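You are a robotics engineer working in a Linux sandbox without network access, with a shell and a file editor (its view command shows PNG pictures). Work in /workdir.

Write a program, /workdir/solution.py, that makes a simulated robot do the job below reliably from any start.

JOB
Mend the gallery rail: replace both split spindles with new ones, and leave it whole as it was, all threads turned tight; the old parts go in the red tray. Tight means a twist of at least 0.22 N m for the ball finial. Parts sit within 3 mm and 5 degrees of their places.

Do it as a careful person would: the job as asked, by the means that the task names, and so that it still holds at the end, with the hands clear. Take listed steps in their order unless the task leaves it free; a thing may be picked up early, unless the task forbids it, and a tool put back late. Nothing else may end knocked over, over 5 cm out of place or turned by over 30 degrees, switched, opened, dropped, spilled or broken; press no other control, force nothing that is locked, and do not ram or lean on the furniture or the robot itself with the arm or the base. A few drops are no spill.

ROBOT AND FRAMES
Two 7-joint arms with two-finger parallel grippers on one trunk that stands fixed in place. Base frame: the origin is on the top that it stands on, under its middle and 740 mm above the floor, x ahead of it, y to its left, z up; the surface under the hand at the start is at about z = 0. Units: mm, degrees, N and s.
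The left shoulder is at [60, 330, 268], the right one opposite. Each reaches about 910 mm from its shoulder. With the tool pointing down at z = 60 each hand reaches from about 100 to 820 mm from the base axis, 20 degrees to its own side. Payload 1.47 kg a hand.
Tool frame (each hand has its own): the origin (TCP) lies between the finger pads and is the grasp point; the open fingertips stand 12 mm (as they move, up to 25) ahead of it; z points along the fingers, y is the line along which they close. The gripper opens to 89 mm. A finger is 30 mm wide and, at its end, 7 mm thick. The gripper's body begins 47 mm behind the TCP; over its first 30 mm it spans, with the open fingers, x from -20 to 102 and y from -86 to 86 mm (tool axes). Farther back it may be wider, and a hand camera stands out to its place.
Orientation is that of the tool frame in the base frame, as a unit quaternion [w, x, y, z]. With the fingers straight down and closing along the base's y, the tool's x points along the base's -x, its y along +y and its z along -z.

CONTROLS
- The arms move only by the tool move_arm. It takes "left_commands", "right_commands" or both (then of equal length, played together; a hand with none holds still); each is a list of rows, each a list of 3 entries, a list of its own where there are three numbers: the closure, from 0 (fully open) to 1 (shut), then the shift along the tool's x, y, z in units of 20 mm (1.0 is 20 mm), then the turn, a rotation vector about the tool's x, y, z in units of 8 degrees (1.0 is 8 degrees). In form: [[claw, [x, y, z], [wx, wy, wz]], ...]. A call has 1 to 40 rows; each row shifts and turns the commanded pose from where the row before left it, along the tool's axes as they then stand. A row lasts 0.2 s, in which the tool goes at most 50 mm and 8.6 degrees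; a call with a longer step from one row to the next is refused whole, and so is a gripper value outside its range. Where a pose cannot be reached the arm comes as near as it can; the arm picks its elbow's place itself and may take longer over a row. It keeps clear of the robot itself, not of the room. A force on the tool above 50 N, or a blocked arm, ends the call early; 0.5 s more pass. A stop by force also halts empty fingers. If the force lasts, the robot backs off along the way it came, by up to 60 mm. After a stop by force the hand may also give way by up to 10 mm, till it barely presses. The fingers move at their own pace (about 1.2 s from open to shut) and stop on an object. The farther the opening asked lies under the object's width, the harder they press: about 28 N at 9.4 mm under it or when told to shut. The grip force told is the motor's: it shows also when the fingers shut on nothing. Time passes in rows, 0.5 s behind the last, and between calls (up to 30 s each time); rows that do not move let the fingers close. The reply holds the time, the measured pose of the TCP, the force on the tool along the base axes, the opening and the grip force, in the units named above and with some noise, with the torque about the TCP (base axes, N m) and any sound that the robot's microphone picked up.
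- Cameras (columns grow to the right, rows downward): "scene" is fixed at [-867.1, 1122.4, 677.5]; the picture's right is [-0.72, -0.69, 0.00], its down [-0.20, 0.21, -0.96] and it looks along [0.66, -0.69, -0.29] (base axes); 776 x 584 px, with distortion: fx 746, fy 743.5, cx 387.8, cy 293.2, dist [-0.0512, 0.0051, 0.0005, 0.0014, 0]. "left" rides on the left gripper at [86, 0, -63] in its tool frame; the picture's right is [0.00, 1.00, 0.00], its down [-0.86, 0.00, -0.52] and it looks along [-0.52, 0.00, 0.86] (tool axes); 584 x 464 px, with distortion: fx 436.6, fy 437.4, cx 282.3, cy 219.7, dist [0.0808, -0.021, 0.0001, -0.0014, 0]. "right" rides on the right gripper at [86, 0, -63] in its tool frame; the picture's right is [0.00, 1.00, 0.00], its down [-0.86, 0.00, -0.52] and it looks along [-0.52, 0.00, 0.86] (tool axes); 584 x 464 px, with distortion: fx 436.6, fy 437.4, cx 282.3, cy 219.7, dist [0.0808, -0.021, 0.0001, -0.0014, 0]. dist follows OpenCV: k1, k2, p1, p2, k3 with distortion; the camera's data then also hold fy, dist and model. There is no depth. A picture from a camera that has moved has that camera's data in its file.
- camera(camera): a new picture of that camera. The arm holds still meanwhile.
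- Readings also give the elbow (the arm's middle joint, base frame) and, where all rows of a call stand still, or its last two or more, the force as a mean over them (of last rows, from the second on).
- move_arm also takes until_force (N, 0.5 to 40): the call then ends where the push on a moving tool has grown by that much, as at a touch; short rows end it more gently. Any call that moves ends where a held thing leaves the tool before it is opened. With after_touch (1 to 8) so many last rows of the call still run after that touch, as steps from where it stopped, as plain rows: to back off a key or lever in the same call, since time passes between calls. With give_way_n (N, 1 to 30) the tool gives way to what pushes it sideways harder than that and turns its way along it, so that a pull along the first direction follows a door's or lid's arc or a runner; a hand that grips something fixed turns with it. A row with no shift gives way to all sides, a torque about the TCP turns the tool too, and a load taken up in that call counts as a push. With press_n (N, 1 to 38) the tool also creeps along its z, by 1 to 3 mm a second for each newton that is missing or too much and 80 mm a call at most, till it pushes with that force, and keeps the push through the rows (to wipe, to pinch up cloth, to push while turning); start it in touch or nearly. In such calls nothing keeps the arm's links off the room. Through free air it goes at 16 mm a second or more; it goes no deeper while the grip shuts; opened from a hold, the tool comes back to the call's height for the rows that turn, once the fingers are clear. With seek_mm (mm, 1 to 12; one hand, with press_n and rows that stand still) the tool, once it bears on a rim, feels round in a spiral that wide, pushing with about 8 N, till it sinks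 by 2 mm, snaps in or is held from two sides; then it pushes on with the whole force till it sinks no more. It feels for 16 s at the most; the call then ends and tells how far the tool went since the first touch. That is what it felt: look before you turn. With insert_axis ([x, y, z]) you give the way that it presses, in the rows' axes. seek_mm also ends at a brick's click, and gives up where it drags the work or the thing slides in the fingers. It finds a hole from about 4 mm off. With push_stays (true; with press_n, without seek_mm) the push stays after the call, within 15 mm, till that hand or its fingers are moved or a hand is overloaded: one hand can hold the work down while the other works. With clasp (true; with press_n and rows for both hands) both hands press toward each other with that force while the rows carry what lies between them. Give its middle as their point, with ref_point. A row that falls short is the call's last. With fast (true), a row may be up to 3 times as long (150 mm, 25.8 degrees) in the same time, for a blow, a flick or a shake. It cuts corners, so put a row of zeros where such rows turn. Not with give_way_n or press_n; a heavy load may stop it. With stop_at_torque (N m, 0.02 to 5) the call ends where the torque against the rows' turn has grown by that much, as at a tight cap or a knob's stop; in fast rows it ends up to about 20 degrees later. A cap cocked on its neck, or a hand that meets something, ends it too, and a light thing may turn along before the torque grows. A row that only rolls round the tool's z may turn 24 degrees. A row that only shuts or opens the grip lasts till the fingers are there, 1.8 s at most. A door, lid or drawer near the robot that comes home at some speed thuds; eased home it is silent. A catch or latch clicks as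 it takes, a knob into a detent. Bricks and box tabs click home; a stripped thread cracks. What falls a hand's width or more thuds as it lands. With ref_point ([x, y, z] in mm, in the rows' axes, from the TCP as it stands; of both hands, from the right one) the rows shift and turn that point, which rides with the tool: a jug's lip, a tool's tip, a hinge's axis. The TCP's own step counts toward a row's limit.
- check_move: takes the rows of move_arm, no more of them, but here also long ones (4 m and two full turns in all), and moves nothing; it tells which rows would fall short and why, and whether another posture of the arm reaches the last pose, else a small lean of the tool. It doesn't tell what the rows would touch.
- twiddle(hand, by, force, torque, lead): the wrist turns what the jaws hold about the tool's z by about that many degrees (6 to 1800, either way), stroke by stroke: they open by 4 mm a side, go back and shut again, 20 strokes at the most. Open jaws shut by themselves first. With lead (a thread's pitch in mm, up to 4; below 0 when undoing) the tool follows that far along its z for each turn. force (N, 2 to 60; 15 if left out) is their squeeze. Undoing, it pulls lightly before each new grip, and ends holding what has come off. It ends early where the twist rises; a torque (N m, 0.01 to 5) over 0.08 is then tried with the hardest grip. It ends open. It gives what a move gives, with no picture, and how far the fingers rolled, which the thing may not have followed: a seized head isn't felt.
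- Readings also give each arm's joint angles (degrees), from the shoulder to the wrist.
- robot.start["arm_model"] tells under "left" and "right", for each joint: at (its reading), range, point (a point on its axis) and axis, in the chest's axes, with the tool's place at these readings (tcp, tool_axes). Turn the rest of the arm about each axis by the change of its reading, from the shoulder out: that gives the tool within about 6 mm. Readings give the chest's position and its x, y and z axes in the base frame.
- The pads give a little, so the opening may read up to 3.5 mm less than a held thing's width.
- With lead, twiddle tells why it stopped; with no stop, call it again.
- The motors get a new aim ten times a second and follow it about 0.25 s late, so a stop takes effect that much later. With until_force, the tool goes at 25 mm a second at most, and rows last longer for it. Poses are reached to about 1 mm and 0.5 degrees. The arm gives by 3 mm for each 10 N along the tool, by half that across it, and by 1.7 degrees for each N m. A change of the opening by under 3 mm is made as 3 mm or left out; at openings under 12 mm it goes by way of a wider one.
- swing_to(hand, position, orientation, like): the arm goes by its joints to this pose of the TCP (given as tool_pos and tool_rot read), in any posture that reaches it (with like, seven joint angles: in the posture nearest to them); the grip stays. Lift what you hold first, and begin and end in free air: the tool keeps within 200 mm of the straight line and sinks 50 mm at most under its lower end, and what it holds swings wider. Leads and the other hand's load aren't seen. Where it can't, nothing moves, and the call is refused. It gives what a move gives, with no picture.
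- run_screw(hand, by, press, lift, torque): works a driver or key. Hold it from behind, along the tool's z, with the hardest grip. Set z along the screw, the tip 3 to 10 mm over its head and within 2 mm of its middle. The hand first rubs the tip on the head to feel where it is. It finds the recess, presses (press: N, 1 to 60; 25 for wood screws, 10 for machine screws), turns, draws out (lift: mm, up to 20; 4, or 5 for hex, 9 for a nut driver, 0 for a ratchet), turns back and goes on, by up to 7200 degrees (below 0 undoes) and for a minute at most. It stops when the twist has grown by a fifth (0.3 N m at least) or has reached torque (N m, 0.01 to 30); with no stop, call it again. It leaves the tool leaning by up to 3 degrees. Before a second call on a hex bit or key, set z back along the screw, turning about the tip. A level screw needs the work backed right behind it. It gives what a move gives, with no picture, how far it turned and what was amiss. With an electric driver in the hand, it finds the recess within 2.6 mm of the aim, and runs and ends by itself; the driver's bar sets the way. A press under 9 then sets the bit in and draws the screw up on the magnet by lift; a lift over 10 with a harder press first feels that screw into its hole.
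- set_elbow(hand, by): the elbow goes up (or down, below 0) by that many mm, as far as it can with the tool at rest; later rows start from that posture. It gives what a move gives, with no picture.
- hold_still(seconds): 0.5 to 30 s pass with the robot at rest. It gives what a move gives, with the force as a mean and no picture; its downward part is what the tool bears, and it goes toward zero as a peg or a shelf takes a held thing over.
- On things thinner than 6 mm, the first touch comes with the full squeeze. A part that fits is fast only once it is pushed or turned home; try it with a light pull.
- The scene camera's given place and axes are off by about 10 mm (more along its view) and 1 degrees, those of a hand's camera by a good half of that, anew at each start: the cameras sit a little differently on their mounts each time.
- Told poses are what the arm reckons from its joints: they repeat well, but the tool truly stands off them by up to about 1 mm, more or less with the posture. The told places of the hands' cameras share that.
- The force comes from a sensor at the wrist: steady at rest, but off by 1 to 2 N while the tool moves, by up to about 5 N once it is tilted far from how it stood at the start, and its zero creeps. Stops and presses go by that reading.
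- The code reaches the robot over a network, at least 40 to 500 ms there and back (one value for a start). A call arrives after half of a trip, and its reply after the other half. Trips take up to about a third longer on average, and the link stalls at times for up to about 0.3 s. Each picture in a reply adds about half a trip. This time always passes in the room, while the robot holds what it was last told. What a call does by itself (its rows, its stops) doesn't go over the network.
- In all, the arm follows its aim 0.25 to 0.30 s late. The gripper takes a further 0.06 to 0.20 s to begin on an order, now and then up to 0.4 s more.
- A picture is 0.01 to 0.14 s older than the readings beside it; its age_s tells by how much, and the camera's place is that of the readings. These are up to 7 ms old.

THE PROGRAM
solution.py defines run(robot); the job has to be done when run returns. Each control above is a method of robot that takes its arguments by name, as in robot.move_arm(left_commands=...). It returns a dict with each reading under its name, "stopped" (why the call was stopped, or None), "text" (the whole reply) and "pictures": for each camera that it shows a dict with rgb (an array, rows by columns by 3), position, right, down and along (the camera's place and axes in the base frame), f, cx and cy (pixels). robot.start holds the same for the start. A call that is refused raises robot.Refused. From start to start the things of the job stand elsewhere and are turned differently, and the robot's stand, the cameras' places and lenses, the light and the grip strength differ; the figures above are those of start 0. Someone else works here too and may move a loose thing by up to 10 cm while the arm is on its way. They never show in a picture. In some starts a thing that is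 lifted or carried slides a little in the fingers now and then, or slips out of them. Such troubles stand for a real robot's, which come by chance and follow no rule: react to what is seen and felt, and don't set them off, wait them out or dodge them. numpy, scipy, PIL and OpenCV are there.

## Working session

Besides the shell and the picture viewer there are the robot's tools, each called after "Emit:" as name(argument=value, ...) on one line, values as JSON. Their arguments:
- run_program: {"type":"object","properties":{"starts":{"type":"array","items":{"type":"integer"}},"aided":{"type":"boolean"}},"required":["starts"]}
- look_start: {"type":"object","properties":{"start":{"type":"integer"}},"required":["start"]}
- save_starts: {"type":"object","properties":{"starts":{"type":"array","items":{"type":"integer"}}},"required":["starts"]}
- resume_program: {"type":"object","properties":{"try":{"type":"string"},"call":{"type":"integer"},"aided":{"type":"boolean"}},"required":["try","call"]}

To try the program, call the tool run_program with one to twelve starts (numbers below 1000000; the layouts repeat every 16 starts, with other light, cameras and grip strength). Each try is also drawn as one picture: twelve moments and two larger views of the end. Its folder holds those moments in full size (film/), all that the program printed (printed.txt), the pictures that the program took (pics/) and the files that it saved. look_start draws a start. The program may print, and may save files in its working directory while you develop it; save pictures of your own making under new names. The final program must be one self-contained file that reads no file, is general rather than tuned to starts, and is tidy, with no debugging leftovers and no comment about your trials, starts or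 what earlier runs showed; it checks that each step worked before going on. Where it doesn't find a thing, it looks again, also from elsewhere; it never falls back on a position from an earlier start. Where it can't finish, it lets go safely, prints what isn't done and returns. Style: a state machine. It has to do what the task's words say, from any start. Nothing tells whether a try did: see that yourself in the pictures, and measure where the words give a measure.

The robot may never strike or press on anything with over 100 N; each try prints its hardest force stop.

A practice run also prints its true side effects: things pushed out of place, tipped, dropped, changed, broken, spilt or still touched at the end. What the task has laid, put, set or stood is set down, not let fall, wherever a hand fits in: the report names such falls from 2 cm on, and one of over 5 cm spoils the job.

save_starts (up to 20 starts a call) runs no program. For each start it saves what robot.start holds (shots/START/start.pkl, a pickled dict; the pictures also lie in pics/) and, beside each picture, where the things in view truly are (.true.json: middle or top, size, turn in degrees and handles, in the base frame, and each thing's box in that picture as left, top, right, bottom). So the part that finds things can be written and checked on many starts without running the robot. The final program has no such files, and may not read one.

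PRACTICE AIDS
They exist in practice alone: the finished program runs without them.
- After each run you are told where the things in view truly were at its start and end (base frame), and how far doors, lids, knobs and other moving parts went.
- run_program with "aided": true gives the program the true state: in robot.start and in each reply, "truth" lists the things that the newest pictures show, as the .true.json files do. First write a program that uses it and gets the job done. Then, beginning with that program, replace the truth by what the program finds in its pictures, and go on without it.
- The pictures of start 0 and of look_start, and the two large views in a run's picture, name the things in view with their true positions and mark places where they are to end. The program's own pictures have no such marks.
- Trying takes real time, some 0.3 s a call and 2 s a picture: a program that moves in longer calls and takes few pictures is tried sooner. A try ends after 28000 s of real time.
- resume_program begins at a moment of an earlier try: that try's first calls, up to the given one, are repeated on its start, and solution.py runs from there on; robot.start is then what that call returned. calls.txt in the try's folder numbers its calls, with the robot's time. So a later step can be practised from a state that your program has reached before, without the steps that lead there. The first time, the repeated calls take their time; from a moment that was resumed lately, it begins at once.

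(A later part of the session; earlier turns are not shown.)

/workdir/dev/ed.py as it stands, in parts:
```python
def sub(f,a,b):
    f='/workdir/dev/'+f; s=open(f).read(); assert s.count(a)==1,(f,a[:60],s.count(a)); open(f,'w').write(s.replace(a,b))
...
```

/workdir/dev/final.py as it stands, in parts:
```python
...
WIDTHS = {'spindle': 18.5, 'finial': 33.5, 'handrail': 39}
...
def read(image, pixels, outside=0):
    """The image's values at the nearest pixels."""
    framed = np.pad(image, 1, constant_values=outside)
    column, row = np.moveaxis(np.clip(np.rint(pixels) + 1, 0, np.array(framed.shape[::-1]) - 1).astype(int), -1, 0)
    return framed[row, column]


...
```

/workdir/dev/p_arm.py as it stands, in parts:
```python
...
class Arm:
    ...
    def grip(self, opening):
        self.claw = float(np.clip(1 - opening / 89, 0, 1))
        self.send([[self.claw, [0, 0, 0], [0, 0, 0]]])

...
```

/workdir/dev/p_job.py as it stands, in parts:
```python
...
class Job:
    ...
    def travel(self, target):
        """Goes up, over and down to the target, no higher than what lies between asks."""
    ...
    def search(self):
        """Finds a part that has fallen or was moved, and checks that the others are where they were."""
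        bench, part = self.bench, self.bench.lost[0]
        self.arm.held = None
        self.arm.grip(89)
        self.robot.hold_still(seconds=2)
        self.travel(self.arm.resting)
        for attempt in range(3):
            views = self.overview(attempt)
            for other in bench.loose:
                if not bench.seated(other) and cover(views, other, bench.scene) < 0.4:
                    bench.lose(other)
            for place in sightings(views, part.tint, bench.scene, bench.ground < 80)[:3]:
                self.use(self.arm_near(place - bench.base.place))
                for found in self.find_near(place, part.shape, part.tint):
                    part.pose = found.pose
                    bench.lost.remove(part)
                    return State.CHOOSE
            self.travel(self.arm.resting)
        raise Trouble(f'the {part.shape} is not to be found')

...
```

```bash
cd /workdir; cat dev/p_arm.py dev/p_bench.py
```

```text
# ---------------------------------------------------------------- the arms

class Trouble(Exception):
    """A step did not come out as it should."""


class Dropped(Trouble):
    """A part has left the hand, or is not where it was."""


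DOWN = turn(180 * X)
SHOULDERS = {'left': np.array([60, 330, 268]), 'right': np.array([60, -330, 268])}


def facing(yaw, pitch=0):
    """Tool axes with the fingers down and the camera toward `yaw`, then pitched so that the camera sinks."""
    return turn(yaw * Z) @ DOWN @ turn(-pitch * Y)


def bearing(axes):
    """The yaw of tool axes, whichever way they lean."""
    _, _, z, w = Rotation.from_matrix(axes @ DOWN).as_quat()
    return 2 * np.degrees(np.arctan2(z, w))


def shifted(where, shift):
    return pose(shift) @ where


def raised(where, height):
    return shifted(where, max(0, height - where[2, 3]) * Z)


def box(xs, ys, zs, gap):
    return grid(*(np.linspace(low, high, int((high - low) / gap) + 2) for low, high in (xs, ys, zs))).reshape(-1, 3)


def hand_points(opening):
    """Points that fill the fingers with their links, the gripper's body, the wrist and the camera, in the tool frame."""
    finger = np.vstack([box((-11, 11), (0, 7), (-1, 0), 6), box((-15, 15), (0, 7), (-20, -4), 6), box((-15, 15), (0, 14), (-45, -20), 8)]
                       + [box((-11, 11), (0, 16 + out), (-44 - out, -42 - out), 8) for out in range(2, 36, 8)])
    finger += [0, opening / 2, fingertips(opening)]
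    return np.vstack([finger, finger * [1, -1, 1], box((-24, 24), (-56, 56), (-90, -47), 12), box((-40, 40), (-56, 56), (-160, -90), 16),
                      box((-50, 50), (-50, 50), (-230, -160), 25), box((62, 108), (-18, 18), (-100, -48), 12)])


class Arm:
    """One arm with its gripper and camera. `aim` is the pose last commanded, from which the next rows start."""

    def __init__(self, robot, side):
        self.robot, self.side, self.sign = robot, side, 1 if side == 'left' else -1
        self.eye, self.claw, self.held, self.hold = Eye(), 0.0, None, None
        self.note(robot.start)
        self.resync()
        told = robot.start['pictures'][side]
        self.lens_place, self.lens_axis = apply(inverse(self.tool), told['position']), told['along'] @ self.tool[:3, :3]

    def note(self, reply):
        w, x, y, z = reply[self.side + '_tool_rot']
        self.tool = pose(reply[self.side + '_tool_pos'], Rotation.from_quat([x, y, z, w]).as_matrix())
        self.opening, self.force = reply[self.side + '_opening'], reply[self.side + '_force']
        self.roll = reply[self.side + '_joint angles'][6]
        if self.held:
            self.held.pose = self.tool @ self.hold
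        return reply['stopped'] or ''

    def resync(self):
        """Goes on from where the tool is, after a call that chose its own way."""
        self.aim, self.yaw = self.tool, wrap(bearing(self.tool[:3, :3]), self.outward(self.tool) + self.sign * self.roll)

    def rows(self, path):
        steps = [inverse(before) @ after for before, after in zip(path, path[1:])]
        return [[self.claw, (step[:3, 3] / 20).tolist(), (turn_vector(step[:3, :3]) / 8).tolist()] for step in steps]

    def send(self, rows, **options):
        """Plays rows. Returns whether they ended early as the options ask; any other stop is trouble."""
        stop = self.note(self.robot.move_arm(**{self.side + '_commands': rows}, **options))
        if stop:
            self.resync()
        if self.held and ('left the tool' in stop or self.opening < WIDTHS[self.held.shape] / 2):
            raise Dropped(f'the {self.held.shape} slipped out of the {self.side} hand')
        if stop and not ('as was asked' in stop or 'bears again' in stop):
            raise Trouble(f'the {self.side} arm was stopped: {stop}')
        return bool(stop)

    def outward(self, where):
        """The yaw at which the wrist is in the middle of its range there."""
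        return heading(where[:3, 3] - SHOULDERS[self.side])

    def yaw_for(self, target):
        """The target's yaw within the range that the wrist turns through."""
        yaw = wrap(bearing(target[:3, :3]), self.yaw)
        return yaw if abs(yaw - self.yaw) < 10 else wrap(yaw, self.outward(target))

    def path(self, target, step=30):
        """Poses on a straight line from the aim to the target."""
        ends = [np.r_[where[:3, 3], yaw, turn_vector(facing(yaw).T @ where[:3, :3])]
                for where, yaw in ((self.aim, self.yaw), (target, self.yaw_for(target)))]
        change = ends[1] - ends[0]
        count = int(max(length(change[:3]) / step, (abs(change[3]) + length(change[4:])) / 8)) + 1
        return [pose(mark[:3], facing(mark[3]) @ turn(mark[4:])) for mark in np.linspace(*ends, count + 1)]

    def reaches(self, *targets):
        """Whether the arm can follow straight lines through the targets."""
        aim, yaw, path = self.aim, self.yaw, [self.aim]
        for target in targets:
            legs = self.path(target)
            path += legs[:0:-8][::-1]
            self.aim, self.yaw = target, self.yaw_for(target)
        self.aim, self.yaw = aim, yaw
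        try:
            return 'fall short' not in self.robot.check_move(**{self.side + '_commands': self.rows(path)})['text']
        except self.robot.Refused:
            return False

    def go(self, target, step=30, **options):
        """Goes straight to the target. Returns whether a touch ended the move."""
        rows, yaw = self.rows(self.path(target, step)), self.yaw_for(target)
        for first in range(0, len(rows), 40):
            if self.send(rows[first:first + 40], **options):
                return True
        miss = inverse(target) @ self.tool
        miss = np.r_[miss[:3, 3], turn_vector(miss[:3, :3])]
        self.aim, self.yaw = target @ nudge(miss / 4), yaw
        if length(miss[:3]) > 1.5 or length(miss[3:]) > 0.8:
            self.resync()
        return False

    def reach(self, target, step=30, **options):
        """Goes to a target in free air and makes sure that it is there."""
        for _ in range(3):
            if self.go(target, step, **options) or length(self.force) > 14:
                raise Trouble(f'the {self.side} hand has met something')
            if self.aim is not self.tool:
                return
        if length(self.tool[:3, 3] - target[:3, 3]) > 4 or lean(self.tool.T @ target) > 3:
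            raise Trouble(f'the {self.side} arm does not reach {target[:3, 3].round()}')

    def ease(self, target):
        """The same close to things: slowly, and ready to stop at a touch."""
        self.reach(target, 5, until_force=8)

    def feel(self, shift, force, step=2):
        """Moves slowly by the shift until it touches. Returns whether it did."""
        return self.go(shifted(self.aim, shift), step, until_force=force)

    def press(self, force, roll=0, **options):
        """Presses straight down, rolling about the tool's z meanwhile."""
        self.send([[self.claw, [0, 0, 0], [0, 0, roll / 80]]] * 10, press_n=force,
                  insert_axis=(-self.aim[2, :3]).tolist(), **options)
        self.resync()

    def grip(self, opening):
        self.claw = float(np.clip(1 - opening / 89, 0, 1))
        self.send([[self.claw, [0, 0, 0], [0, 0, 0]]])

    def let_go(self):
        width, self.held = self.opening, None
        self.grip(width + 20)

    def twiddle(self, **options):
        """Turns what is between the jaws. Returns why it stopped."""
        stop = self.note(self.robot.twiddle(hand=self.side, force=30, **options))
        self.resync()
        return stop

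    def look(self):
        picture = self.robot.camera(camera=self.side)['pictures'][self.side]
        return View(picture, self.eye, self.tool, None if self.held else self.opening)

    def viewpoint(self, point, yaw, slant, distance):
        """The tool pose from which the camera looks at a point, `slant` degrees off the vertical."""
        axes = facing(yaw, slant + np.degrees(np.arcsin(self.lens_axis[0])))
        return pose(point - axes @ (self.lens_place + distance * self.lens_axis), axes)

    @property
    def resting(self):
        return pose([300, 430 * self.sign, 400], facing(0))

    def unwind(self):
        """Rises and swings to its resting place, in a posture that leaves the wrist room to turn."""
        self.go(raised(self.aim, 400))
        x, y, z, w = Rotation.from_matrix(self.resting[:3, :3]).as_quat().tolist()
        self.note(self.robot.swing_to(hand=self.side, position=self.resting[:3, 3].tolist(), orientation=[w, x, y, z],
                                      like=[15 * self.sign, -40, 0, 122, 0, 97, 10 * self.sign]))
        self.resync()


# ---------------------------------------------------------------- what is known of the bench

class Bench:
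    """Where everything stands. The rail's frame lies on the table under the post, with y along the rail."""

    def __init__(self, frame):
        self.base, self.fence = Part('base', 'pale', frame), Part('fence', 'grey', frame)
        self.post = Part('post', 'pale', frame @ pose(20 * Z))
        self.handrail = Part('handrail', 'dark', self.seat('handrail'))
        self.finial = Part('finial', 'new', self.seat('finial'))
        self.spindles, self.tray, self.lost = [], None, []
        self.ground = np.zeros(TABLE.shape[:2], np.float32)

    def seat(self, shape, slot=0):
        return self.base.pose @ pose([0, slot, SEATS[shape]])

    @property
    def front(self):
        return heading(self.base.pose[:, 0])

    @property
    def loose(self):
        return [part for part in (self.handrail, self.finial, *self.spindles) if part not in self.lost]

    @property
    def scene(self):
        return [self.base, self.fence, self.post, *self.loose] + [self.tray] * bool(self.tray)

    def slot_of(self, part):
        """Where along the rail the part's nearest seat is."""
        along = apply(inverse(self.base.pose), part.place)[1]
        return min(SLOTS, key=lambda slot: abs(slot - along)) if part.shape == 'spindle' else 0

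    def offset(self, part):
        """The part's pose in the frame of its nearest seat."""
        return inverse(self.seat(part.shape, self.slot_of(part))) @ part.pose

    def seated(self, part):
        offset = self.offset(part)
        ends = apply(offset, [-165 * Y, 165 * Y])[:, 2] if part is self.handrail else 0
        return part not in self.lost and length(offset[:3, 3]) < 2.5 and lean(offset) < 4 and np.abs(ends).max() < 2.5

    def on_stud(self):
        x, y, z = self.offset(self.finial)[:3, 3]
        return self.finial not in self.lost and np.hypot(x, y) < 4 and -4 < z < 14

    def off_rail(self, part):
        """Whether the part lies where it does not hinder the work on the spindles."""
        x, y, z = np.abs(apply(inverse(self.base.pose) @ part.pose, part.corners)).T
        return z.max() < 65 and not np.any((x < 40) & (y < 200))

    def in_tray(self, part):
        ends = apply(inverse(self.tray.pose) @ part.pose, [0 * Z, 113 * Z])
        return part not in self.lost and np.all(np.abs(ends) < [68, 98, 45])

    def old_parts_left(self):
        return [part for part in self.spindles if part.tint == 'split' and not self.in_tray(part)]

    def empty_slots(self):
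        filled = [self.slot_of(part) for part in self.spindles if part.tint == 'new' and self.seated(part)]
        return [slot for slot in SLOTS if slot not in filled]

    def lose(self, part):
        if part not in self.lost:
            self.lost.append(part)

    def fit_rail(self, views, spread=(2, 2, 0, 0, 0, 0.5), **options):
        """Fits the base with all that is seated on it."""
        before, mounted = self.base.pose, [part for part in self.loose if self.seated(part)]
        support = fit(views, [self.base, *mounted], spread, self.scene, **options)
        for part in (self.fence, self.post):
            part.pose = self.base.pose @ inverse(before) @ part.pose
        return support

    def measure(self, views, part, spread=(4, 4, 3, 3, 3, 4)):
        """Fits a part that is at rest about where it was. Returns whether it is there."""
        fit(views, [part], spread, self.scene, (14, 9, 5, 3, 2), pose(part.middle))
        if lean(part.pose) < {'finial': 12, 'spindle': 2.5, 'handrail': 10}[part.shape] and (part.shape != 'handrail' or abs(part.pose[2, 1]) < 0.02):
            part.pose = pose(part.place, turn(heading(part.pose[:, 0]) * Z))
        level = lean(part.pose) < 0.01
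        support = fit(views, [part], np.multiply(spread, [1, 1, 1, not level, not level, 1]), self.scene, (3, 2), pose(part.middle))
        if part is self.handrail and not self.seated(part):
            centre_on_hole(views[-1], part)
        return support > 0.5 and cover(views, part, self.scene) > 0.6

    def chart_ground(self, views):
        """Heights of all that is not modelled: the spares' stand is low, anything else may rise steeply."""
        free, taken = votes(views, TABLE, 'grey', self.scene)
        unknown = (free == 0) & ((taken > 0) | (TABLE[..., 0] > self.base.place[0] + 200)) & (TABLE[..., 0] > 120)
        unknown &= self.relief(20, ground=False) == 0
        self.ground[:] = 0
        for patch in patches(views, 'pale', 20, self.scene, least=1000):
            cv2.fillConvexPoly(self.ground, cv2.convexHull(cells(patch).astype(np.int32)), 22)
        depth = CELL * ndimage.distance_transform_edt(ndimage.binary_opening(unknown, iterations=4))
        self.ground = np.where((depth > 0) & (self.ground == 0), np.minimum(20 + 2 * depth, 300), self.ground).astype(np.float32)
        for shoulder in SHOULDERS.values():
            self.ground[length(TABLE[..., :2] - shoulder[:2], axis=-1) < 75] = shoulder[2] + 75

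    def relief(self, margin, without=None, ground=True):
        """A chart of how high things stand, each widened by the margin."""
        heights = np.zeros_like(self.ground)
        pieces = [apply(part.pose, piece) for part in self.scene if part is not without for piece in SHAPES[part.shape]]
        for piece in sorted(pieces, key=lambda piece: piece[:, 2].max()):
            cv2.fillConvexPoly(heights, cv2.convexHull(np.rint(cells(piece)).astype(np.int32)), piece[:, 2].max())
        return ndimage.maximum_filter(np.maximum(heights, self.ground * ground), 2 * (margin // CELL) + 1)

    def way_out(self, part, distance):
        """The level shift that takes a lying part farthest from other things without climbing."""
        heights, corners = self.relief(0, without=part), apply(part.pose, part.corners)
        room = ndimage.distance_transform_edt(heights < 5)
        shifts = [distance * turn(angle * Z)[:, 0] for angle in range(0, 360, 30)]
        climbs = [-min(headroom(corners + share * shift, heights) for share in (0.2, 0.4, 0.7, 1)) for shift in shifts]
        return max((shift for shift, climb in zip(shifts, climbs) if climb < max(min(climbs), 0) + 4),
                   key=lambda shift: np.minimum(read(room, cells(corners + shift)), 50).mean())


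def centre_on_hole(view, handrail):
    """Slides the handrail along itself onto its middle hole. Returns whether the hole shows."""
    hole = find_hole(view, handrail.pose @ pose(20 * Z), (4, 40))
    if hole is not None:
        handrail.pose = handrail.pose @ pose(hole[1] * Y)
    return hole is not None


def headroom(points, heights):
    """How far the lowest of the points stays above what is under it."""
    return np.min(points[:, 2] - read(heights, cells(points)))
```

```bash
cd /workdir; cat dev/p_geom.py dev/p_parts.py dev/p_vision.py dev/p_find.py
```

```text
from collections import Counter
from contextlib import suppress
from enum import Enum
from itertools import islice, product

import cv2
import numpy as np
from scipy import ndimage
from scipy.spatial.transform import Rotation

X, Y, Z = np.eye(3)


# ---------------------------------------------------------------- geometry

def pose(place=(0, 0, 0), axes=np.eye(3)):
    """A rigid transform as a 4 x 4 matrix."""
    matrix = np.eye(4)
    matrix[:3, :3], matrix[:3, 3] = axes, place
    return matrix


def turn(vector):
    """The rotation matrix of a rotation vector in degrees."""
    return Rotation.from_rotvec(vector, degrees=True).as_matrix()


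def turn_vector(axes):
    return Rotation.from_matrix(axes).as_rotvec(degrees=True)


def nudge(six):
    """The transform of three shifts (mm) and three turns (degrees)."""
    return pose(six[:3], turn(six[3:]))


def apply(matrix, points):
    return np.asarray(points, float) @ matrix[:3, :3].T + matrix[:3, 3]


def heading(vector):
    return np.degrees(np.arctan2(vector[1], vector[0]))


def wrap(angle, middle=0, period=360):
    """The like angle that lies nearest to `middle`."""
    return middle + (angle - middle + period / 2) % period - period / 2


def lean(axes):
    """The angle between a frame's z and the vertical."""
    return np.degrees(np.arccos(np.clip(axes[2, 2], -1, 1)))


def axes_along(axis, first=X):
    """Axes with z along `axis` and x as near to `first` as it can be."""
    return Rotation.align_vectors([axis, first], [Z, X], [np.inf, 1])[0].as_matrix()


def grid(*ticks):
    return np.stack(np.meshgrid(*ticks, indexing='ij'), axis=-1).astype(float)


inverse = np.linalg.inv
length = np.linalg.norm


def lathe(profile, sides=32):
    """A turned solid as convex pieces, from its (height, radius) profile."""
    angle = np.linspace(0, 2 * np.pi, sides, endpoint=False)
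    rings = [np.c_[r * np.cos(angle), r * np.sin(angle), np.full(sides, z)] for z, r in profile]
    return [np.vstack(pair) for pair in zip(rings, rings[1:])]


def bar(section, half_length, pieces=1):
    """A bar along y as convex pieces, from its (height, half width) section."""
    cuts = np.linspace(-half_length, half_length, pieces + 1)
    return [np.array([(side * half, y, z) for z, half in section for side in (-1, 1) for y in ends])
            for ends in zip(cuts, cuts[1:])]


# ---------------------------------------------------------------- the parts

# Turned parts as (height, radius). A spindle starts at the tip of its lower tenon, the finial at its foot.
SPINDLE = [(0, 2.6), (3, 4.4), (12, 4.4), (12, 10.5), (20.5, 10.6), (22.7, 7.1), (26.3, 9.5), (27.5, 6.3), (35.3, 10.3),
           (39.6, 11.7), (43, 11.8), (48.5, 11), (56, 8.9), (67, 6.9), (77.2, 5.7), (80.6, 8.9), (83, 6.6), (86, 9.4),
           (102, 9.4), (102, 4.5), (110.3, 4.5), (113.2, 2.7)]
FINIAL = [(0, 15.2), (4.9, 15.6), (8, 11.4), (12, 10.1), (16, 11.7), (20.3, 15.3), (24.6, 16.9), (28.7, 17.5), (33.1, 17),
          (37.7, 15.4), (41.2, 12.8), (44.5, 8.5), (45.5, 3.1), (48, 3), (50.3, 2.3)]
SHAPES = {
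    'spindle': lathe(SPINDLE),
    'finial': lathe(FINIAL),
    'handrail': bar([(0, 18.7), (3.5, 20.1), (11.1, 20.4), (16.5, 19.4), (20, 16.2)], 190, 12),
    'base': bar([(15, 28.9), (21.7, 28)], 194.8, 12),
    'fence': bar([(1, 45), (13, 45)], 212),
    'post': bar([(0, 16.5), (92, 16.5)], 16.5) + bar([(0, 19), (14, 19)], 19) + bar([(78, 19), (83, 19)], 19)
    + lathe([(92, 4), (123, 4)]),
    'tray': bar([(0, 64), (40, 64)], 94),
}
SLOTS = (-165, -110, -55, 55, 110, 165)
BASE_TOP = 22
SEATS = {'spindle': 10, 'handrail': 112, 'finial': 132}
WIDTHS = {'spindle': 18.5, 'finial': 33.5, 'handrail': 39}
# A tint is log(red / green), log(green / blue) against the grey table; each runs from its sheen to its full colour.
TINTS = {'grey': [(-0.01, -0.01), (0.01, 0.01)], 'split': [(0.09, 0.18), (0.13, 0.23)], 'pale': [(0.17, 0.26), (0.23, 0.36)],
         'dark': [(0.17, 0.10), (0.32, 0.30)], 'new': [(0.36, 0.25), (0.48, 0.43)], 'red': [(0.5, 0.07), (1.2, 0.3)]}


class Part:
    def __init__(self, shape, tint, where):
        self.shape, self.tint, self.pose = shape, tint, where

    @property
    def place(self):
        return self.pose[:3, 3]

    @property
    def corners(self):
        return np.vstack(SHAPES[self.shape])

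    @property
    def middle(self):
        return apply(self.pose, (self.corners.min(axis=0) + self.corners.max(axis=0)) / 2)

    @property
    def lowest(self):
        return apply(self.pose, self.corners)[:, 2].min()

    @property
    def showing(self):
        """The pieces that make its outline: a standing spindle hides its lower tenon."""
        return SHAPES[self.shape][3 * (self.shape == 'spindle' and lean(self.pose) < 30):]


def fingertips(opening):
    """How far the fingertips stand ahead of the TCP: they move on an arc."""
    return 25 - 13 * (opening / 89) ** 3


# ---------------------------------------------------------------- vision

class Eye:
    """What is learnt about a hand camera: how it truly sits, and how it shows grey."""

    def __init__(self):
        self.mount, self.grey = np.eye(4), None


class View:
    """One undistorted picture of a hand camera."""

    def __init__(self, picture, eye, tool, opening):
        self.eye, self.tool = eye, tool
        self.focal, self.centre = np.array([picture['f'], picture['fy']]), np.array([picture['cx'], picture['cy']])
        lens = np.array([[self.focal[0], 0, self.centre[0]], [0, self.focal[1], self.centre[1]], [0, 0, 1]])
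        self.told = pose(picture['position'], np.c_[picture['right'], picture['down'], picture['along']])
        raw = np.dstack([picture['rgb'], np.ones(picture['rgb'].shape[:2])]).astype(np.float32)
        flat = cv2.undistort(raw, lens, np.array(picture['dist']))
        self.rgb = cv2.GaussianBlur(flat[..., :3], (0, 0), 0.7)
        logs = np.log(self.rgb + 4)
        tint = logs[..., :2] - logs[..., 1:]
        if eye.grey is None:
            eye.grey = np.median(tint, axis=(0, 1))
        self.tint, self.shade = tint - eye.grey, logs.mean(axis=2) - np.median(logs)
        self.blind = (flat[..., 3] < 0.99).astype(np.uint8)
        if opening is not None:
            tip = fingertips(opening) + 2
            finger = np.array([(x, opening / 2 + y, z) for x in (-16, 16) for y, z in [(-2, tip), (11, tip), (-2, -30), (38, -30)]])
            self.paint(self.blind, [finger, finger * [1, -1, 1]], tool, 1)
        self.blind = cv2.dilate(self.blind, np.ones((5, 5), np.uint8), borderValue=1)

    @property
    def camera(self):
        return self.told @ self.eye.mount

    def project(self, points, where=np.eye(4)):
        """Pixels and depths of points that are given in the frame `where`."""
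        local = apply(inverse(self.camera) @ where, points)
        return local[..., :2] / np.maximum(local[..., 2:], 1) * self.focal + self.centre, local[..., 2]

    def paint(self, canvas, pieces, where, value):
        """Fills the outlines of convex pieces; returns each one's corners, in space and in the picture."""
        outlines = []
        for piece in pieces:
            pixels, depth = self.project(piece, where)
            if depth.min() > 15:
                order = cv2.convexHull(pixels.astype(np.float32), returnPoints=False)[:, 0]
                cv2.fillConvexPoly(canvas, np.rint(pixels[order] * 16).astype(np.int32), value, shift=4)
                outlines.append((piece[order], pixels[order]))
        return outlines

    def draw(self, parts):
        """Paints the parts from back to front. Returns the layer that shows in each pixel (0 for none),
        and for each part its layer and outlines."""
        layers, drawn = np.zeros(self.blind.shape, np.uint8), {}
        order = sorted(parts, key=lambda part: length(part.place - self.camera[:3, 3]) / -100 + part.place[2])
        for layer, part in enumerate(order, 1):
            drawn[part] = layer, self.paint(layers, part.showing, part.pose, layer)
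        layers[self.blind > 0] = 255
        return layers, drawn


def read(image, pixels, outside=0):
    """The image's values at the nearest pixels."""
    framed = np.pad(image, 1, constant_values=outside)
    column, row = np.moveaxis(np.clip(np.rint(pixels) + 1, 0, np.array(framed.shape[::-1]) - 1).astype(int), -1, 0)
    return framed[row, column]


def unlikeness(tints, name):
    """How far measured tints lie from a named one."""
    first, last = np.array(TINTS[name], np.float32)
    share = np.clip((tints - first) @ (last - first) / length(last - first) ** 2, 0, 1)
    return length(tints - first - share[..., None] * (last - first), axis=-1)


def outline_points(layers, layer, outlines, gap=3.0):
    """Points on a part's visible outline: in its own frame, in the picture, and their outward normals."""
    found = [np.zeros((0, 7))]
    for corners, pixels in outlines:
        closed = np.c_[corners, pixels][np.r_[:len(pixels), 0]]
        sides = np.diff(closed, axis=0)
        sizes = length(sides[:, 3:], axis=1)
        ends = np.cumsum(sizes)
        marks = np.arange(gap / 2, ends[-1], gap)
        side = np.searchsorted(ends, marks)
        share = 1 - (ends[side] - marks) / sizes[side]
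        normals = sides[side][:, [4, 3]] * [1, -1] / sizes[side, None]
        found.append(np.c_[closed[side] + share[:, None] * sides[side], normals])
    found = np.vstack(found)
    across = read(layers, found[:, None, 3:5] + np.array([-1.5, 1.3, 3.5])[:, None] * found[:, None, 5:], 255)
    free = (across[:, 0] == layer) & (across[:, 1:] < layer).all(axis=1)
    return found[free, :3], found[free, 5:]


def find_edges(view, pixels, normals, tint, reach):
    """Along each normal, the offset of the best edge that has the given tint inside, and its weight."""
    steps = np.arange(-reach - 4, reach + 5)
    lines = pixels[:, None] + steps[:, None] * normals[:, None]
    rgb, tints, shade = (cv2.remap(image, lines.astype(np.float32), None, cv2.INTER_LINEAR)
                         for image in (view.rgb, view.tint, view.shade))
    colours = ndimage.uniform_filter1d(np.dstack([tints, 0.35 * shade]), 3, axis=1)
    inside, outside = colours[:, 2:-6], colours[:, 6:-2]
    slope = length(rgb[:, 2:] - rgb[:, :-2], axis=2)
    before, at, after = slope[:, 2:-4], slope[:, 3:-3], slope[:, 4:-2]
    own, other = (np.exp(-(unlikeness(side[..., :2], tint) / 0.09) ** 2) for side in (inside, outside))
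    score = np.minimum(length(inside - outside, axis=2) / 0.15, 1) * np.sqrt(own) * np.clip(0.5 + own - other, 0, 1)
    score *= (at >= before) & (at > after) & (read(view.blind, lines, 1)[:, 4:-4] == 0)
    best = np.arange(len(pixels)), np.argmax(score * np.exp(-0.5 * (steps[4:-4] / reach) ** 2), axis=1)
    fine = 0.5 * (before[best] - after[best]) / np.minimum(before[best] - 2 * at[best] + after[best], -1e-3)
    return steps[4:-4][best[1]] + np.clip(fine, -0.5, 0.5), score[best]


def fit(views, parts, spread, scene=(), reaches=(8, 5, 3, 2), about=None, mount_spread=(0,) * 6):
    """Moves the parts as one, about the first one's frame, until their outlines lie on the pictures' edges.
    `spread` tells how far each of the six motions is expected to go, `mount_spread` the same for the camera
    on its hand. Returns the share of the outlines that the pictures bear out."""
    frame, eye = parts[0].pose if about is None else about, views[0].eye
    within, mount = [inverse(frame) @ part.pose for part in parts], eye.mount
    scale = np.r_[spread, mount_spread].astype(float)
    free = np.eye(12)[:, scale > 0] * scale[:, None]

    def arrange(values):
        motion = free @ values
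        moved = frame @ nudge(motion[:6])
        for part, own in zip(parts, within):
            part.pose = moved @ own
        eye.mount = mount @ nudge(motion[6:])
        return moved

    def misses(values):
        moved = arrange(values)
        return np.concatenate([np.sum((view.project(points, moved)[0] - targets) * normals, axis=1)
                               for view, points, normals, targets in matches])

    values = np.zeros(free.shape[1])
    for reach in reaches:
        matches, weights = [], []
        for view in views:
            layers, drawn = view.draw({*parts, *scene})
            for part, own in zip(parts, within):
                points, normals = outline_points(layers, *drawn[part])
                if len(points):
                    pixels = view.project(points, part.pose)[0]
                    offsets, scores = find_edges(view, pixels, normals, part.tint, reach)
                    matches.append((view, apply(own, points), normals, pixels + offsets[:, None] * normals))
                    weights.append(scores)
        if not matches:
            return 0.0
        weights = np.concatenate(weights)
        for _ in range(4):
            miss = misses(values)
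            slopes = np.array([misses(values + 1e-3 * step) - miss for step in np.eye(len(values))]).T / 1e-3
            trust = weights / (1 + (miss / (0.3 * reach)) ** 2) / (0.8 * reach) ** 2
            values -= np.linalg.solve(slopes.T @ (trust[:, None] * slopes) + np.eye(len(values)), slopes.T @ (trust * miss) + values)
        miss = misses(values)
    return float(np.mean((weights > 0.15) & (np.abs(miss) < 1.5)))


def cover(views, part, scene):
    """The share of the part's visible face that has its tint."""
    agree = []
    for view in views:
        layers, drawn = view.draw({part, *scene})
        face = ndimage.binary_erosion(layers == drawn[part][0], iterations=2) & (view.shade > -1.2)
        agree.append(unlikeness(view.tint[face], part.tint) < 0.06)
    return np.concatenate(agree).sum() / max(sum(map(len, agree)), 50)


def find_hole(view, face, span, radius=4.4, step=0.25):
    """The middle of a dark hole within `span` (x, y) of the origin of a flat face, in its frame, or None."""
    ticks = [np.arange(-half - 7, half + 7, step) for half in span]
    points = grid(*ticks, [0])[:, :, 0]
    pixels = view.project(points, face)[0].astype(np.float32)
    shade = cv2.remap(view.shade, pixels, None, cv2.INTER_LINEAR)
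    rim = length(grid(*[np.arange(-7, 7.01, step)] * 2), axis=-1) - radius
    outer, inner = (np.exp(-((rim - side) / 0.5) ** 2) for side in (0.7, -0.7))
    contrast = cv2.filter2D(shade, -1, outer / outer.sum() - inner / inner.sum())
    contrast[ndimage.maximum_filter(read(view.blind, pixels, 1), int(12 / step)) > 0] = 0
    contrast[np.any(np.abs(points[..., :2]) > span, axis=-1)] = 0
    return points.reshape(-1, 3)[np.argmax(contrast)] if contrast.max() > 0.35 else None


# ---------------------------------------------------------------- finding things

CELL = 2
TABLE = grid(np.arange(0, 760, CELL), np.arange(-700, 700, CELL), [0])[:, :, 0]


def cells(points):
    """Places as (column, row) in a chart of the table."""
    return (np.asarray(points)[..., :2] - TABLE[0, 0, :2])[..., ::-1] / CELL


def verdicts(view, tint, scene):
    """Per pixel: 1 where something not in the scene shows the tint, -1 where plainly nothing does, else 0."""
    layers, drawn = view.draw(scene)
    alike = [layer for part, (layer, _) in drawn.items() if part.tint == tint]
    tall = [layer for part, (layer, _) in drawn.items() if part.shape not in ('base', 'fence', 'tray')]
    explained, hidden = (ndimage.binary_dilation(np.isin(layers, some + [255]), iterations=4) for some in (alike, alike + tall))
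    if tint == 'grey':
        shown = (unlikeness(cv2.blur(view.tint, (5, 5)), tint) < 0.025) & (np.abs(view.shade + 0.1) < 0.4)
    else:
        shown = (unlikeness(view.tint, tint) < 0.05) & (view.shade > -1.3)
    return np.where(ndimage.binary_opening(shown, np.ones((4, 4))) & ~explained, 1, hidden - 1).astype(np.int8)


def votes(views, points, tint, scene=()):
    """For each point, the number of pictures for and against its having the tint."""
    said = np.array([read(verdicts(view, tint, scene), view.project(points)[0]) for view in views])
    return np.sum(said > 0, axis=0), np.sum(said < 0, axis=0)


def clumps(mask, points, least):
    """The points of each connected clump of at least so many, the largest first."""
    labels = ndimage.label(mask)[0]
    sizes = np.bincount(labels.ravel())
    return [points[labels == label] for label in np.argsort(-sizes) if label and sizes[label] >= least]


def patches(views, tint, height, scene=(), least=100):
    """Where the pictures show the tint, taken to lie at the given height."""
    yes, no = votes(views, TABLE + height * Z, tint, scene)
    return clumps(ndimage.binary_closing((yes > 0) & (yes >= no), iterations=3), TABLE + height * Z, least)


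def sightings(views, tint, scene, within):
    """Places over the chart's marked cells where something outside the scene shows the tint, the likeliest first."""
    space = TABLE[::3, ::3, None] + np.arange(8, 190, 8)[:, None] * Z
    yes, no = votes(views, space, tint, scene)
    shown = (yes > 0) & (no == 0) & within[::3, ::3, None]
    clouds = clumps(shown & (yes > 1), space, 12) + clumps(shown & (space[..., 2] < 20), space, 12)
    return [np.median(cloud, axis=0) for cloud in clouds]


def flat_pose(patch):
    """The pose on the table and the size of the rectangle round a patch, with y along its length."""
    middle, size, angle = cv2.minAreaRect(patch[:, :2].astype(np.float32))
    return pose([*middle, 0], turn(Z * wrap(angle + 90 * (size[0] > size[1]), 0, 180))), np.sort(size)


def guesses(shape, cloud):
    """Poses in which the shape might fill a cloud of points."""
    middle = cloud.mean(axis=0)
    long = np.linalg.svd(cloud - middle, full_matrices=False)[2][0]
    if shape == 'handrail':
        reach = (cloud - middle) @ long
        middle += long * (reach.min() + reach.max()) / 2
        flat = axes_along(long, Z) @ np.c_[Y, Z, X]
        return [pose(middle, flat @ turn(Y * roll)) @ pose(-10 * Z) for roll in range(0, 360, 45)]
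    if shape == 'finial':
        lying = [turn(Z * angle) @ X for angle in range(0, 360, 30)]
        return [pose(middle, axes_along(axis, [1, 2, 3])) @ pose(-24 * Z) for axis in [Z] + lying]
    return [pose(middle, axes_along(axis, [1, 2, 3])) @ pose(-middle_z * Z) for axis in (long, -long) for middle_z in (50, 60)]


def locate(views, shape, tint, near, scene, seats=()):
    """Carves out what has the tint round a place, and fits the shape to it. Returns the parts found."""
    half, step = (230, 4) if shape == 'handrail' else (110, 3)
    space = grid(np.arange(-half, half, step) + near[0], np.arange(-half, half, step) + near[1], np.arange(1, 190, step))
    yes, no = votes(views, space, tint, scene)
    found = []
    for cloud in clumps((yes >= 2) & (no == 0), space, 6000 / step ** 3)[:3]:
        tried = [Part(shape, tint, where) for where in seats]
        tried = [part for part in tried if length(part.middle - cloud.mean(axis=0)) < 40]
        tried += [Part(shape, tint, where) for where in guesses(shape, cloud)]
        support = [fit(views, [part], (8, 8, 8, 12, 12, 12), [*scene, *found], (14, 10, 7, 5, 3, 2, 2)) * (part.lowest > -5)
                   for part in tried]
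        if max(support) > 0.6:
            found.append(tried[np.argmax(support)])
    return found
```

```bash
cd /workdir; cat dev/inj.py dev/overlay.py dev/build.sh dev/ed.py dev/sum.py dev/h2.py; ls runs | tail -20
```

```text
# ======== DEV: drops on purpose, to practise recovery
_INJ = dict(rng=None, done=set(), left=None, P=dict(handrail=0.6, split=0.4, new=0.6, finial=0.5))
_send = Arm.send
def _inj_send(arm, rows, **o):
    job = _T.get('job'); I = _INJ
    if I['rng'] is None: I['rng'] = np.random.default_rng(int(_tm.time() * 1000) % 2**31)
    if not arm.held or _T['state'] in ('GRASP', 'UNSCREW', 'TIGHTEN'):
        I['left'] = None; return _send(arm, rows, **o)
    part = arm.held; kind = part.tint if part.shape == 'spindle' else part.shape
    key = (id(part), job.errand)
    if key not in I['done']:
        I['done'].add(key)
        I['left'] = I['rng'].uniform(10, dict(handrail=330, split=480, new=380, finial=480)[kind]) if I['rng'].random() < I['P'][kind] else None
    if I['left'] is not None and 'press_n' not in o:
        for k, row in enumerate(rows):
            I['left'] -= 20 * length(row[1])
            if I['left'] < 0:
                I['left'] = None; claw = 1 - (arm.opening + 9) / 89
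                rows = rows[:k] + [[claw, r[1], r[2]] for r in rows[k:k + 3]] + [[claw, [0, 0, 0], [0, 0, 0]]] * 2
                _log('INJECT', kind, job.errand); o.pop('until_force', None)
                arm.note(arm.robot.move_arm(**{arm.side + '_commands': rows[:40]}, **o)); arm.resync(); arm.claw = claw
                raise Dropped(f'(injected) {kind} at {arm.tool[:3, 3].round()}')
    return _send(arm, rows, **o)
Arm.send = _inj_send


# ======== DEV OVERLAY (not in the final program)
import pickle as _pk, traceback as _tb, time as _tm
np.set_printoptions(precision=1, suppress=True, linewidth=200)
_LOG = open('log.txt', 'w'); _DATA = []; _T = {}; _NOW = [0]; _SEEN = []
def _log(*a): print(f'[{_NOW[0]:.0f}]', *a, file=_LOG, flush=True)
def _six(T): return np.r_[T[:3, 3], turn_vector(T[:3, :3])]
def _truth(r):
    out = []
    for t in r.get('truth', []):
        if 'centre' not in t or 'tilt' not in t or t['name'] == 'rail leaflet': continue
        if not any(n == t['name'] and np.abs(np.array(c) - t['centre']).max() < 2 and abs(tl - t['tilt']) < 2 for n, c, tl in _SEEN[-40:]):
            _SEEN.append((t['name'], t['centre'], t['tilt'])); out.append(f"{t['name'][:6]}{[int(v) for v in t['centre']]} y{int(t['yaw'])} t{t['tilt']}")
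    if 'truth' in r: _T['now'] = r['truth']
    if out and _NOW[0]: _log('   TRUE', *out)
def _cmp(part):
    names = {'finial': 'ball finial', 'handrail': 'handrail', 'spindle': 'turned spindle' if part.tint == 'new' else 'split spindle'}
    T = [t for t in _T.get('now', []) if t['name'] == names.get(part.shape)]
    s = f'{part.shape}/{part.tint} mid={part.middle} lean={lean(part.pose):.1f}'
    if T:
        t = min(T, key=lambda t: length(part.middle - t['centre'])); s += f" ERR={part.middle - t['centre']} t{t['tilt']}"
    return s
class _Spy:
    def __init__(s, robot): s._r = robot; s.start = robot.start; s.Refused = robot.Refused; _truth(robot.start)
    def __getattr__(s, name):
        def call(**k):
            r = getattr(s._r, name)(**k); _NOW[0] = r.get('t', _NOW[0])
            side = k.get('hand') or k.get('camera') or ('left' if 'left_commands' in k else 'right')
            o = {a: b for a, b in k.items() if 'commands' not in a and a not in ('hand', 'like', 'orientation', 'position', 'insert_axis')}
            if name == 'check_move':
                if 'short' in r['text']: _log('   check', r['text'][:200])
            elif name == 'camera': _DATA.append(dict(tag=_T.get('state'), side=side, pic=r['pictures'][side], truth=r.get('truth'), t=_NOW[0]))
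            elif name != 'hold_still':
                w, x, y, z = r[side + '_tool_rot']; R = Rotation.from_quat([x, y, z, w]).as_matrix(); yaw = wrap(bearing(R))
                snd = [l for l in r['text'].split('\n') if 'sound' in l or 'hear' in l]
                _log('  ', name[:4], side[0], np.array(r[side + '_tool_pos']), f'yaw {yaw:.0f} pitch {-turn_vector(facing(yaw).T @ R)[1]:.0f}', 'F', np.array(r[side + '_force']), 'o', r[side + '_opening'], 'q4,7', *np.round(r[side + '_joint angles'])[[3, 6]], o or '', (r['stopped'] or '')[:90], *snd)
            _truth(r); return r
        return call
def _wrap(cls, name, after):
    f = getattr(cls, name)
    def g(s, *a, **k):
        r = f(s, *a, **k); after(s, r, *a); return r
    setattr(cls, name, g)
def _looked(arm, view): _DATA[-1].update(p=arm.tool[:3, 3], R=arm.tool[:3, :3], open=None if arm.held else arm.opening, mount=arm.eye.mount, grey=arm.eye.grey, parts=[(p.shape, p.tint, p.pose.copy()) for p in _T['job'].bench.scene] if _T['job'].bench else []); _log('   look', len(_DATA) - 1)
_wrap(Arm, 'look', _looked)
_wrap(Bench, 'fit_rail', lambda s, r, views, *a: _log(f' rail {r:.2f}', _six(s.base.pose), 'mount', _six(views[0].eye.mount)))
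_wrap(Bench, 'measure', lambda s, r, views, part, *a: (not r or not s.seated(part) or _T['state'] != 'CHOOSE' or part.shape != 'spindle') and _log(' measure', r, _cmp(part), 'cover %.2f' % cover(views, part, s.scene)))
_wrap(Job, 'check_hold', lambda s, r: _log(' hold', _six(s.arm.hold)[:3], 'angle %.1f' % grip_angle(s.arm.hold), _cmp(s.arm.held)))
_wrap(Job, 'gauge', lambda s, r, *a: _log(' gauge %.2f' % r[0], r[1][:3, 3], 'angle %.1f' % grip_angle(r[1])))
_wrap(Job, 'find_near', lambda s, r, *a: _log(' found', a[0], [_cmp(p) for p in r]))
_wrap(Job, 'find_tray', lambda s, r, *a: _log(' tray', _six(s.bench.tray.pose)))
_wrap(Job, 'lower_into', lambda s, r, *a: _log(' gap %.1f' % r, 'aimed', a[0]))
for _s in State:
    def _mk(f, n):
        def g(s):
            _T['state'] = n; _T['job'] = s; _log('STATE', n, s.part and (s.part.shape, s.part.tint), s.errand)
            try: return f(s)
            except Exception as e: _log('TROUBLE', repr(e)); raise
        return g
    setattr(Job, _s.name.lower(), _mk(getattr(Job, _s.name.lower()), _s.name))
_run = run
def run(robot):
    t0 = _tm.process_time()
    try: _run(_Spy(robot))
    except Exception: _log(_tb.format_exc()); raise
    finally: _log('cpu %.0f' % (_tm.process_time() - t0)); _pk.dump(_DATA, open('data.pkl', 'wb'))
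cd /workdir/dev; touch p_head.py; cat p_head.py p_geom.py p_parts.py p_vision.py p_find.py p_arm.py p_bench.py p_job.py > final.py
if [ "$1" = final ]; then cp final.py ../solution.py; else cat final.py overlay.py $1 > ../solution.py; fi
python -m py_compile ../solution.py && wc -l final.py; rm -rf ../__pycache__
def sub(f,a,b):
    f='/workdir/dev/'+f; s=open(f).read(); assert s.count(a)==1,(f,a[:60],s.count(a)); open(f,'w').write(s.replace(a,b))
def between(f,a,b,new):
    f='/workdir/dev/'+f; s=open(f).read(); assert s.count(a)==1,(f,a,s.count(a)); i=s.index(a); j=s.index(b,i+1) if b else len(s); open(f,'w').write(s[:i]+new+s[j:])
A,J,B,F,V,P,G='p_arm.py p_job.py p_bench.py p_find.py p_vision.py p_parts.py p_geom.py'.split()
import sys,glob,re
for d in sorted(glob.glob(f'/workdir/runs/{sys.argv[1]}*')):
    print('==',d.split('/')[-1]); seen=False; last=None
    for l in open(d+'/log.txt'):
        l=l.rstrip()
        if 'TROUBLE' in l: seen=True
        if seen and re.search('TROUBLE|found|measure False|STATE DRAG|Error|STATE PARK',l):
            l=re.sub(r'\s+',' ',l).replace('TROUBLE ','').replace('Trouble','').replace('Dropped','D').replace('State.','')
            print('  ',l[:150])
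import pickle,time,glob,sys,os
for f in ['p_geom','p_parts','p_vision','p_find','p_arm','p_bench']: exec(open(f'/workdir/dev/{f}.py').read())
exec(open('/workdir/dev/h.py').read().split("def truth")[1].join(['def truth','']))
np.set_printoptions(precision=2,suppress=True,linewidth=170)
class Run:
    def __init__(s,name): s.D=pickle.load(open(f'/workdir/runs/{name}/data.pkl','rb')); s.eyes={'left':Eye(),'right':Eye()}
    def view(s,i):
        d=s.D[i]; e=s.eyes[d['side']]; e.mount=d['mount']; e.grey=d['grey']; return View(d['pic'],e,pose(d['p'],d['R']),d['open'])
    def parts(s,i): return [Part(*p) for p in s.D[i]['parts']]
exec(open('/workdir/dev/p_job.py').read())
def bench_of(R,i):
    P=R.parts(i); b=Bench(P[0].pose); b.spindles=[p for p in P if p.shape=='spindle']
    for p in P:
        if p.shape in('handrail','finial','tray'): setattr(b,p.shape,p)
    return b
def fake_job(b,side='left'):
    j=Job.__new__(Job); a=Arm.__new__(Arm); a.side=side; a.sign=1 if side=='left' else -1; a.yaw=0; a.held=None; a.opening=38; a.aim=pose([300,0,300],facing(0)); a.reaches=lambda *t:True
    j.arm=a; j.bench=b; return j
013_start13
013_start18
013_start19
013_start2
013_start3
013_start8
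014_start2
015_start2
016_start13
016_start18
016_start19
016_start2
016_start3
016_start8
017_start0
017_start20
017_start21
017_start22
017_start4
017_start8
```

```bash
cd /workdir; python - <<'E'
exec(open('dev/ed.py').read())
sub(J,"""        self.arm.grip(89)
        self.robot.hold_still(seconds=2)
        self.travel(self.arm.resting)
""","""        self.arm.grip(max(self.arm.opening, WIDTHS[part.shape] + 4))
        self.robot.hold_still(seconds=2)
        self.travel(self.arm.resting)
        self.arm.grip(89)
""")
E
sh dev/build.sh inj.py
```

```text
1302 final.py
```

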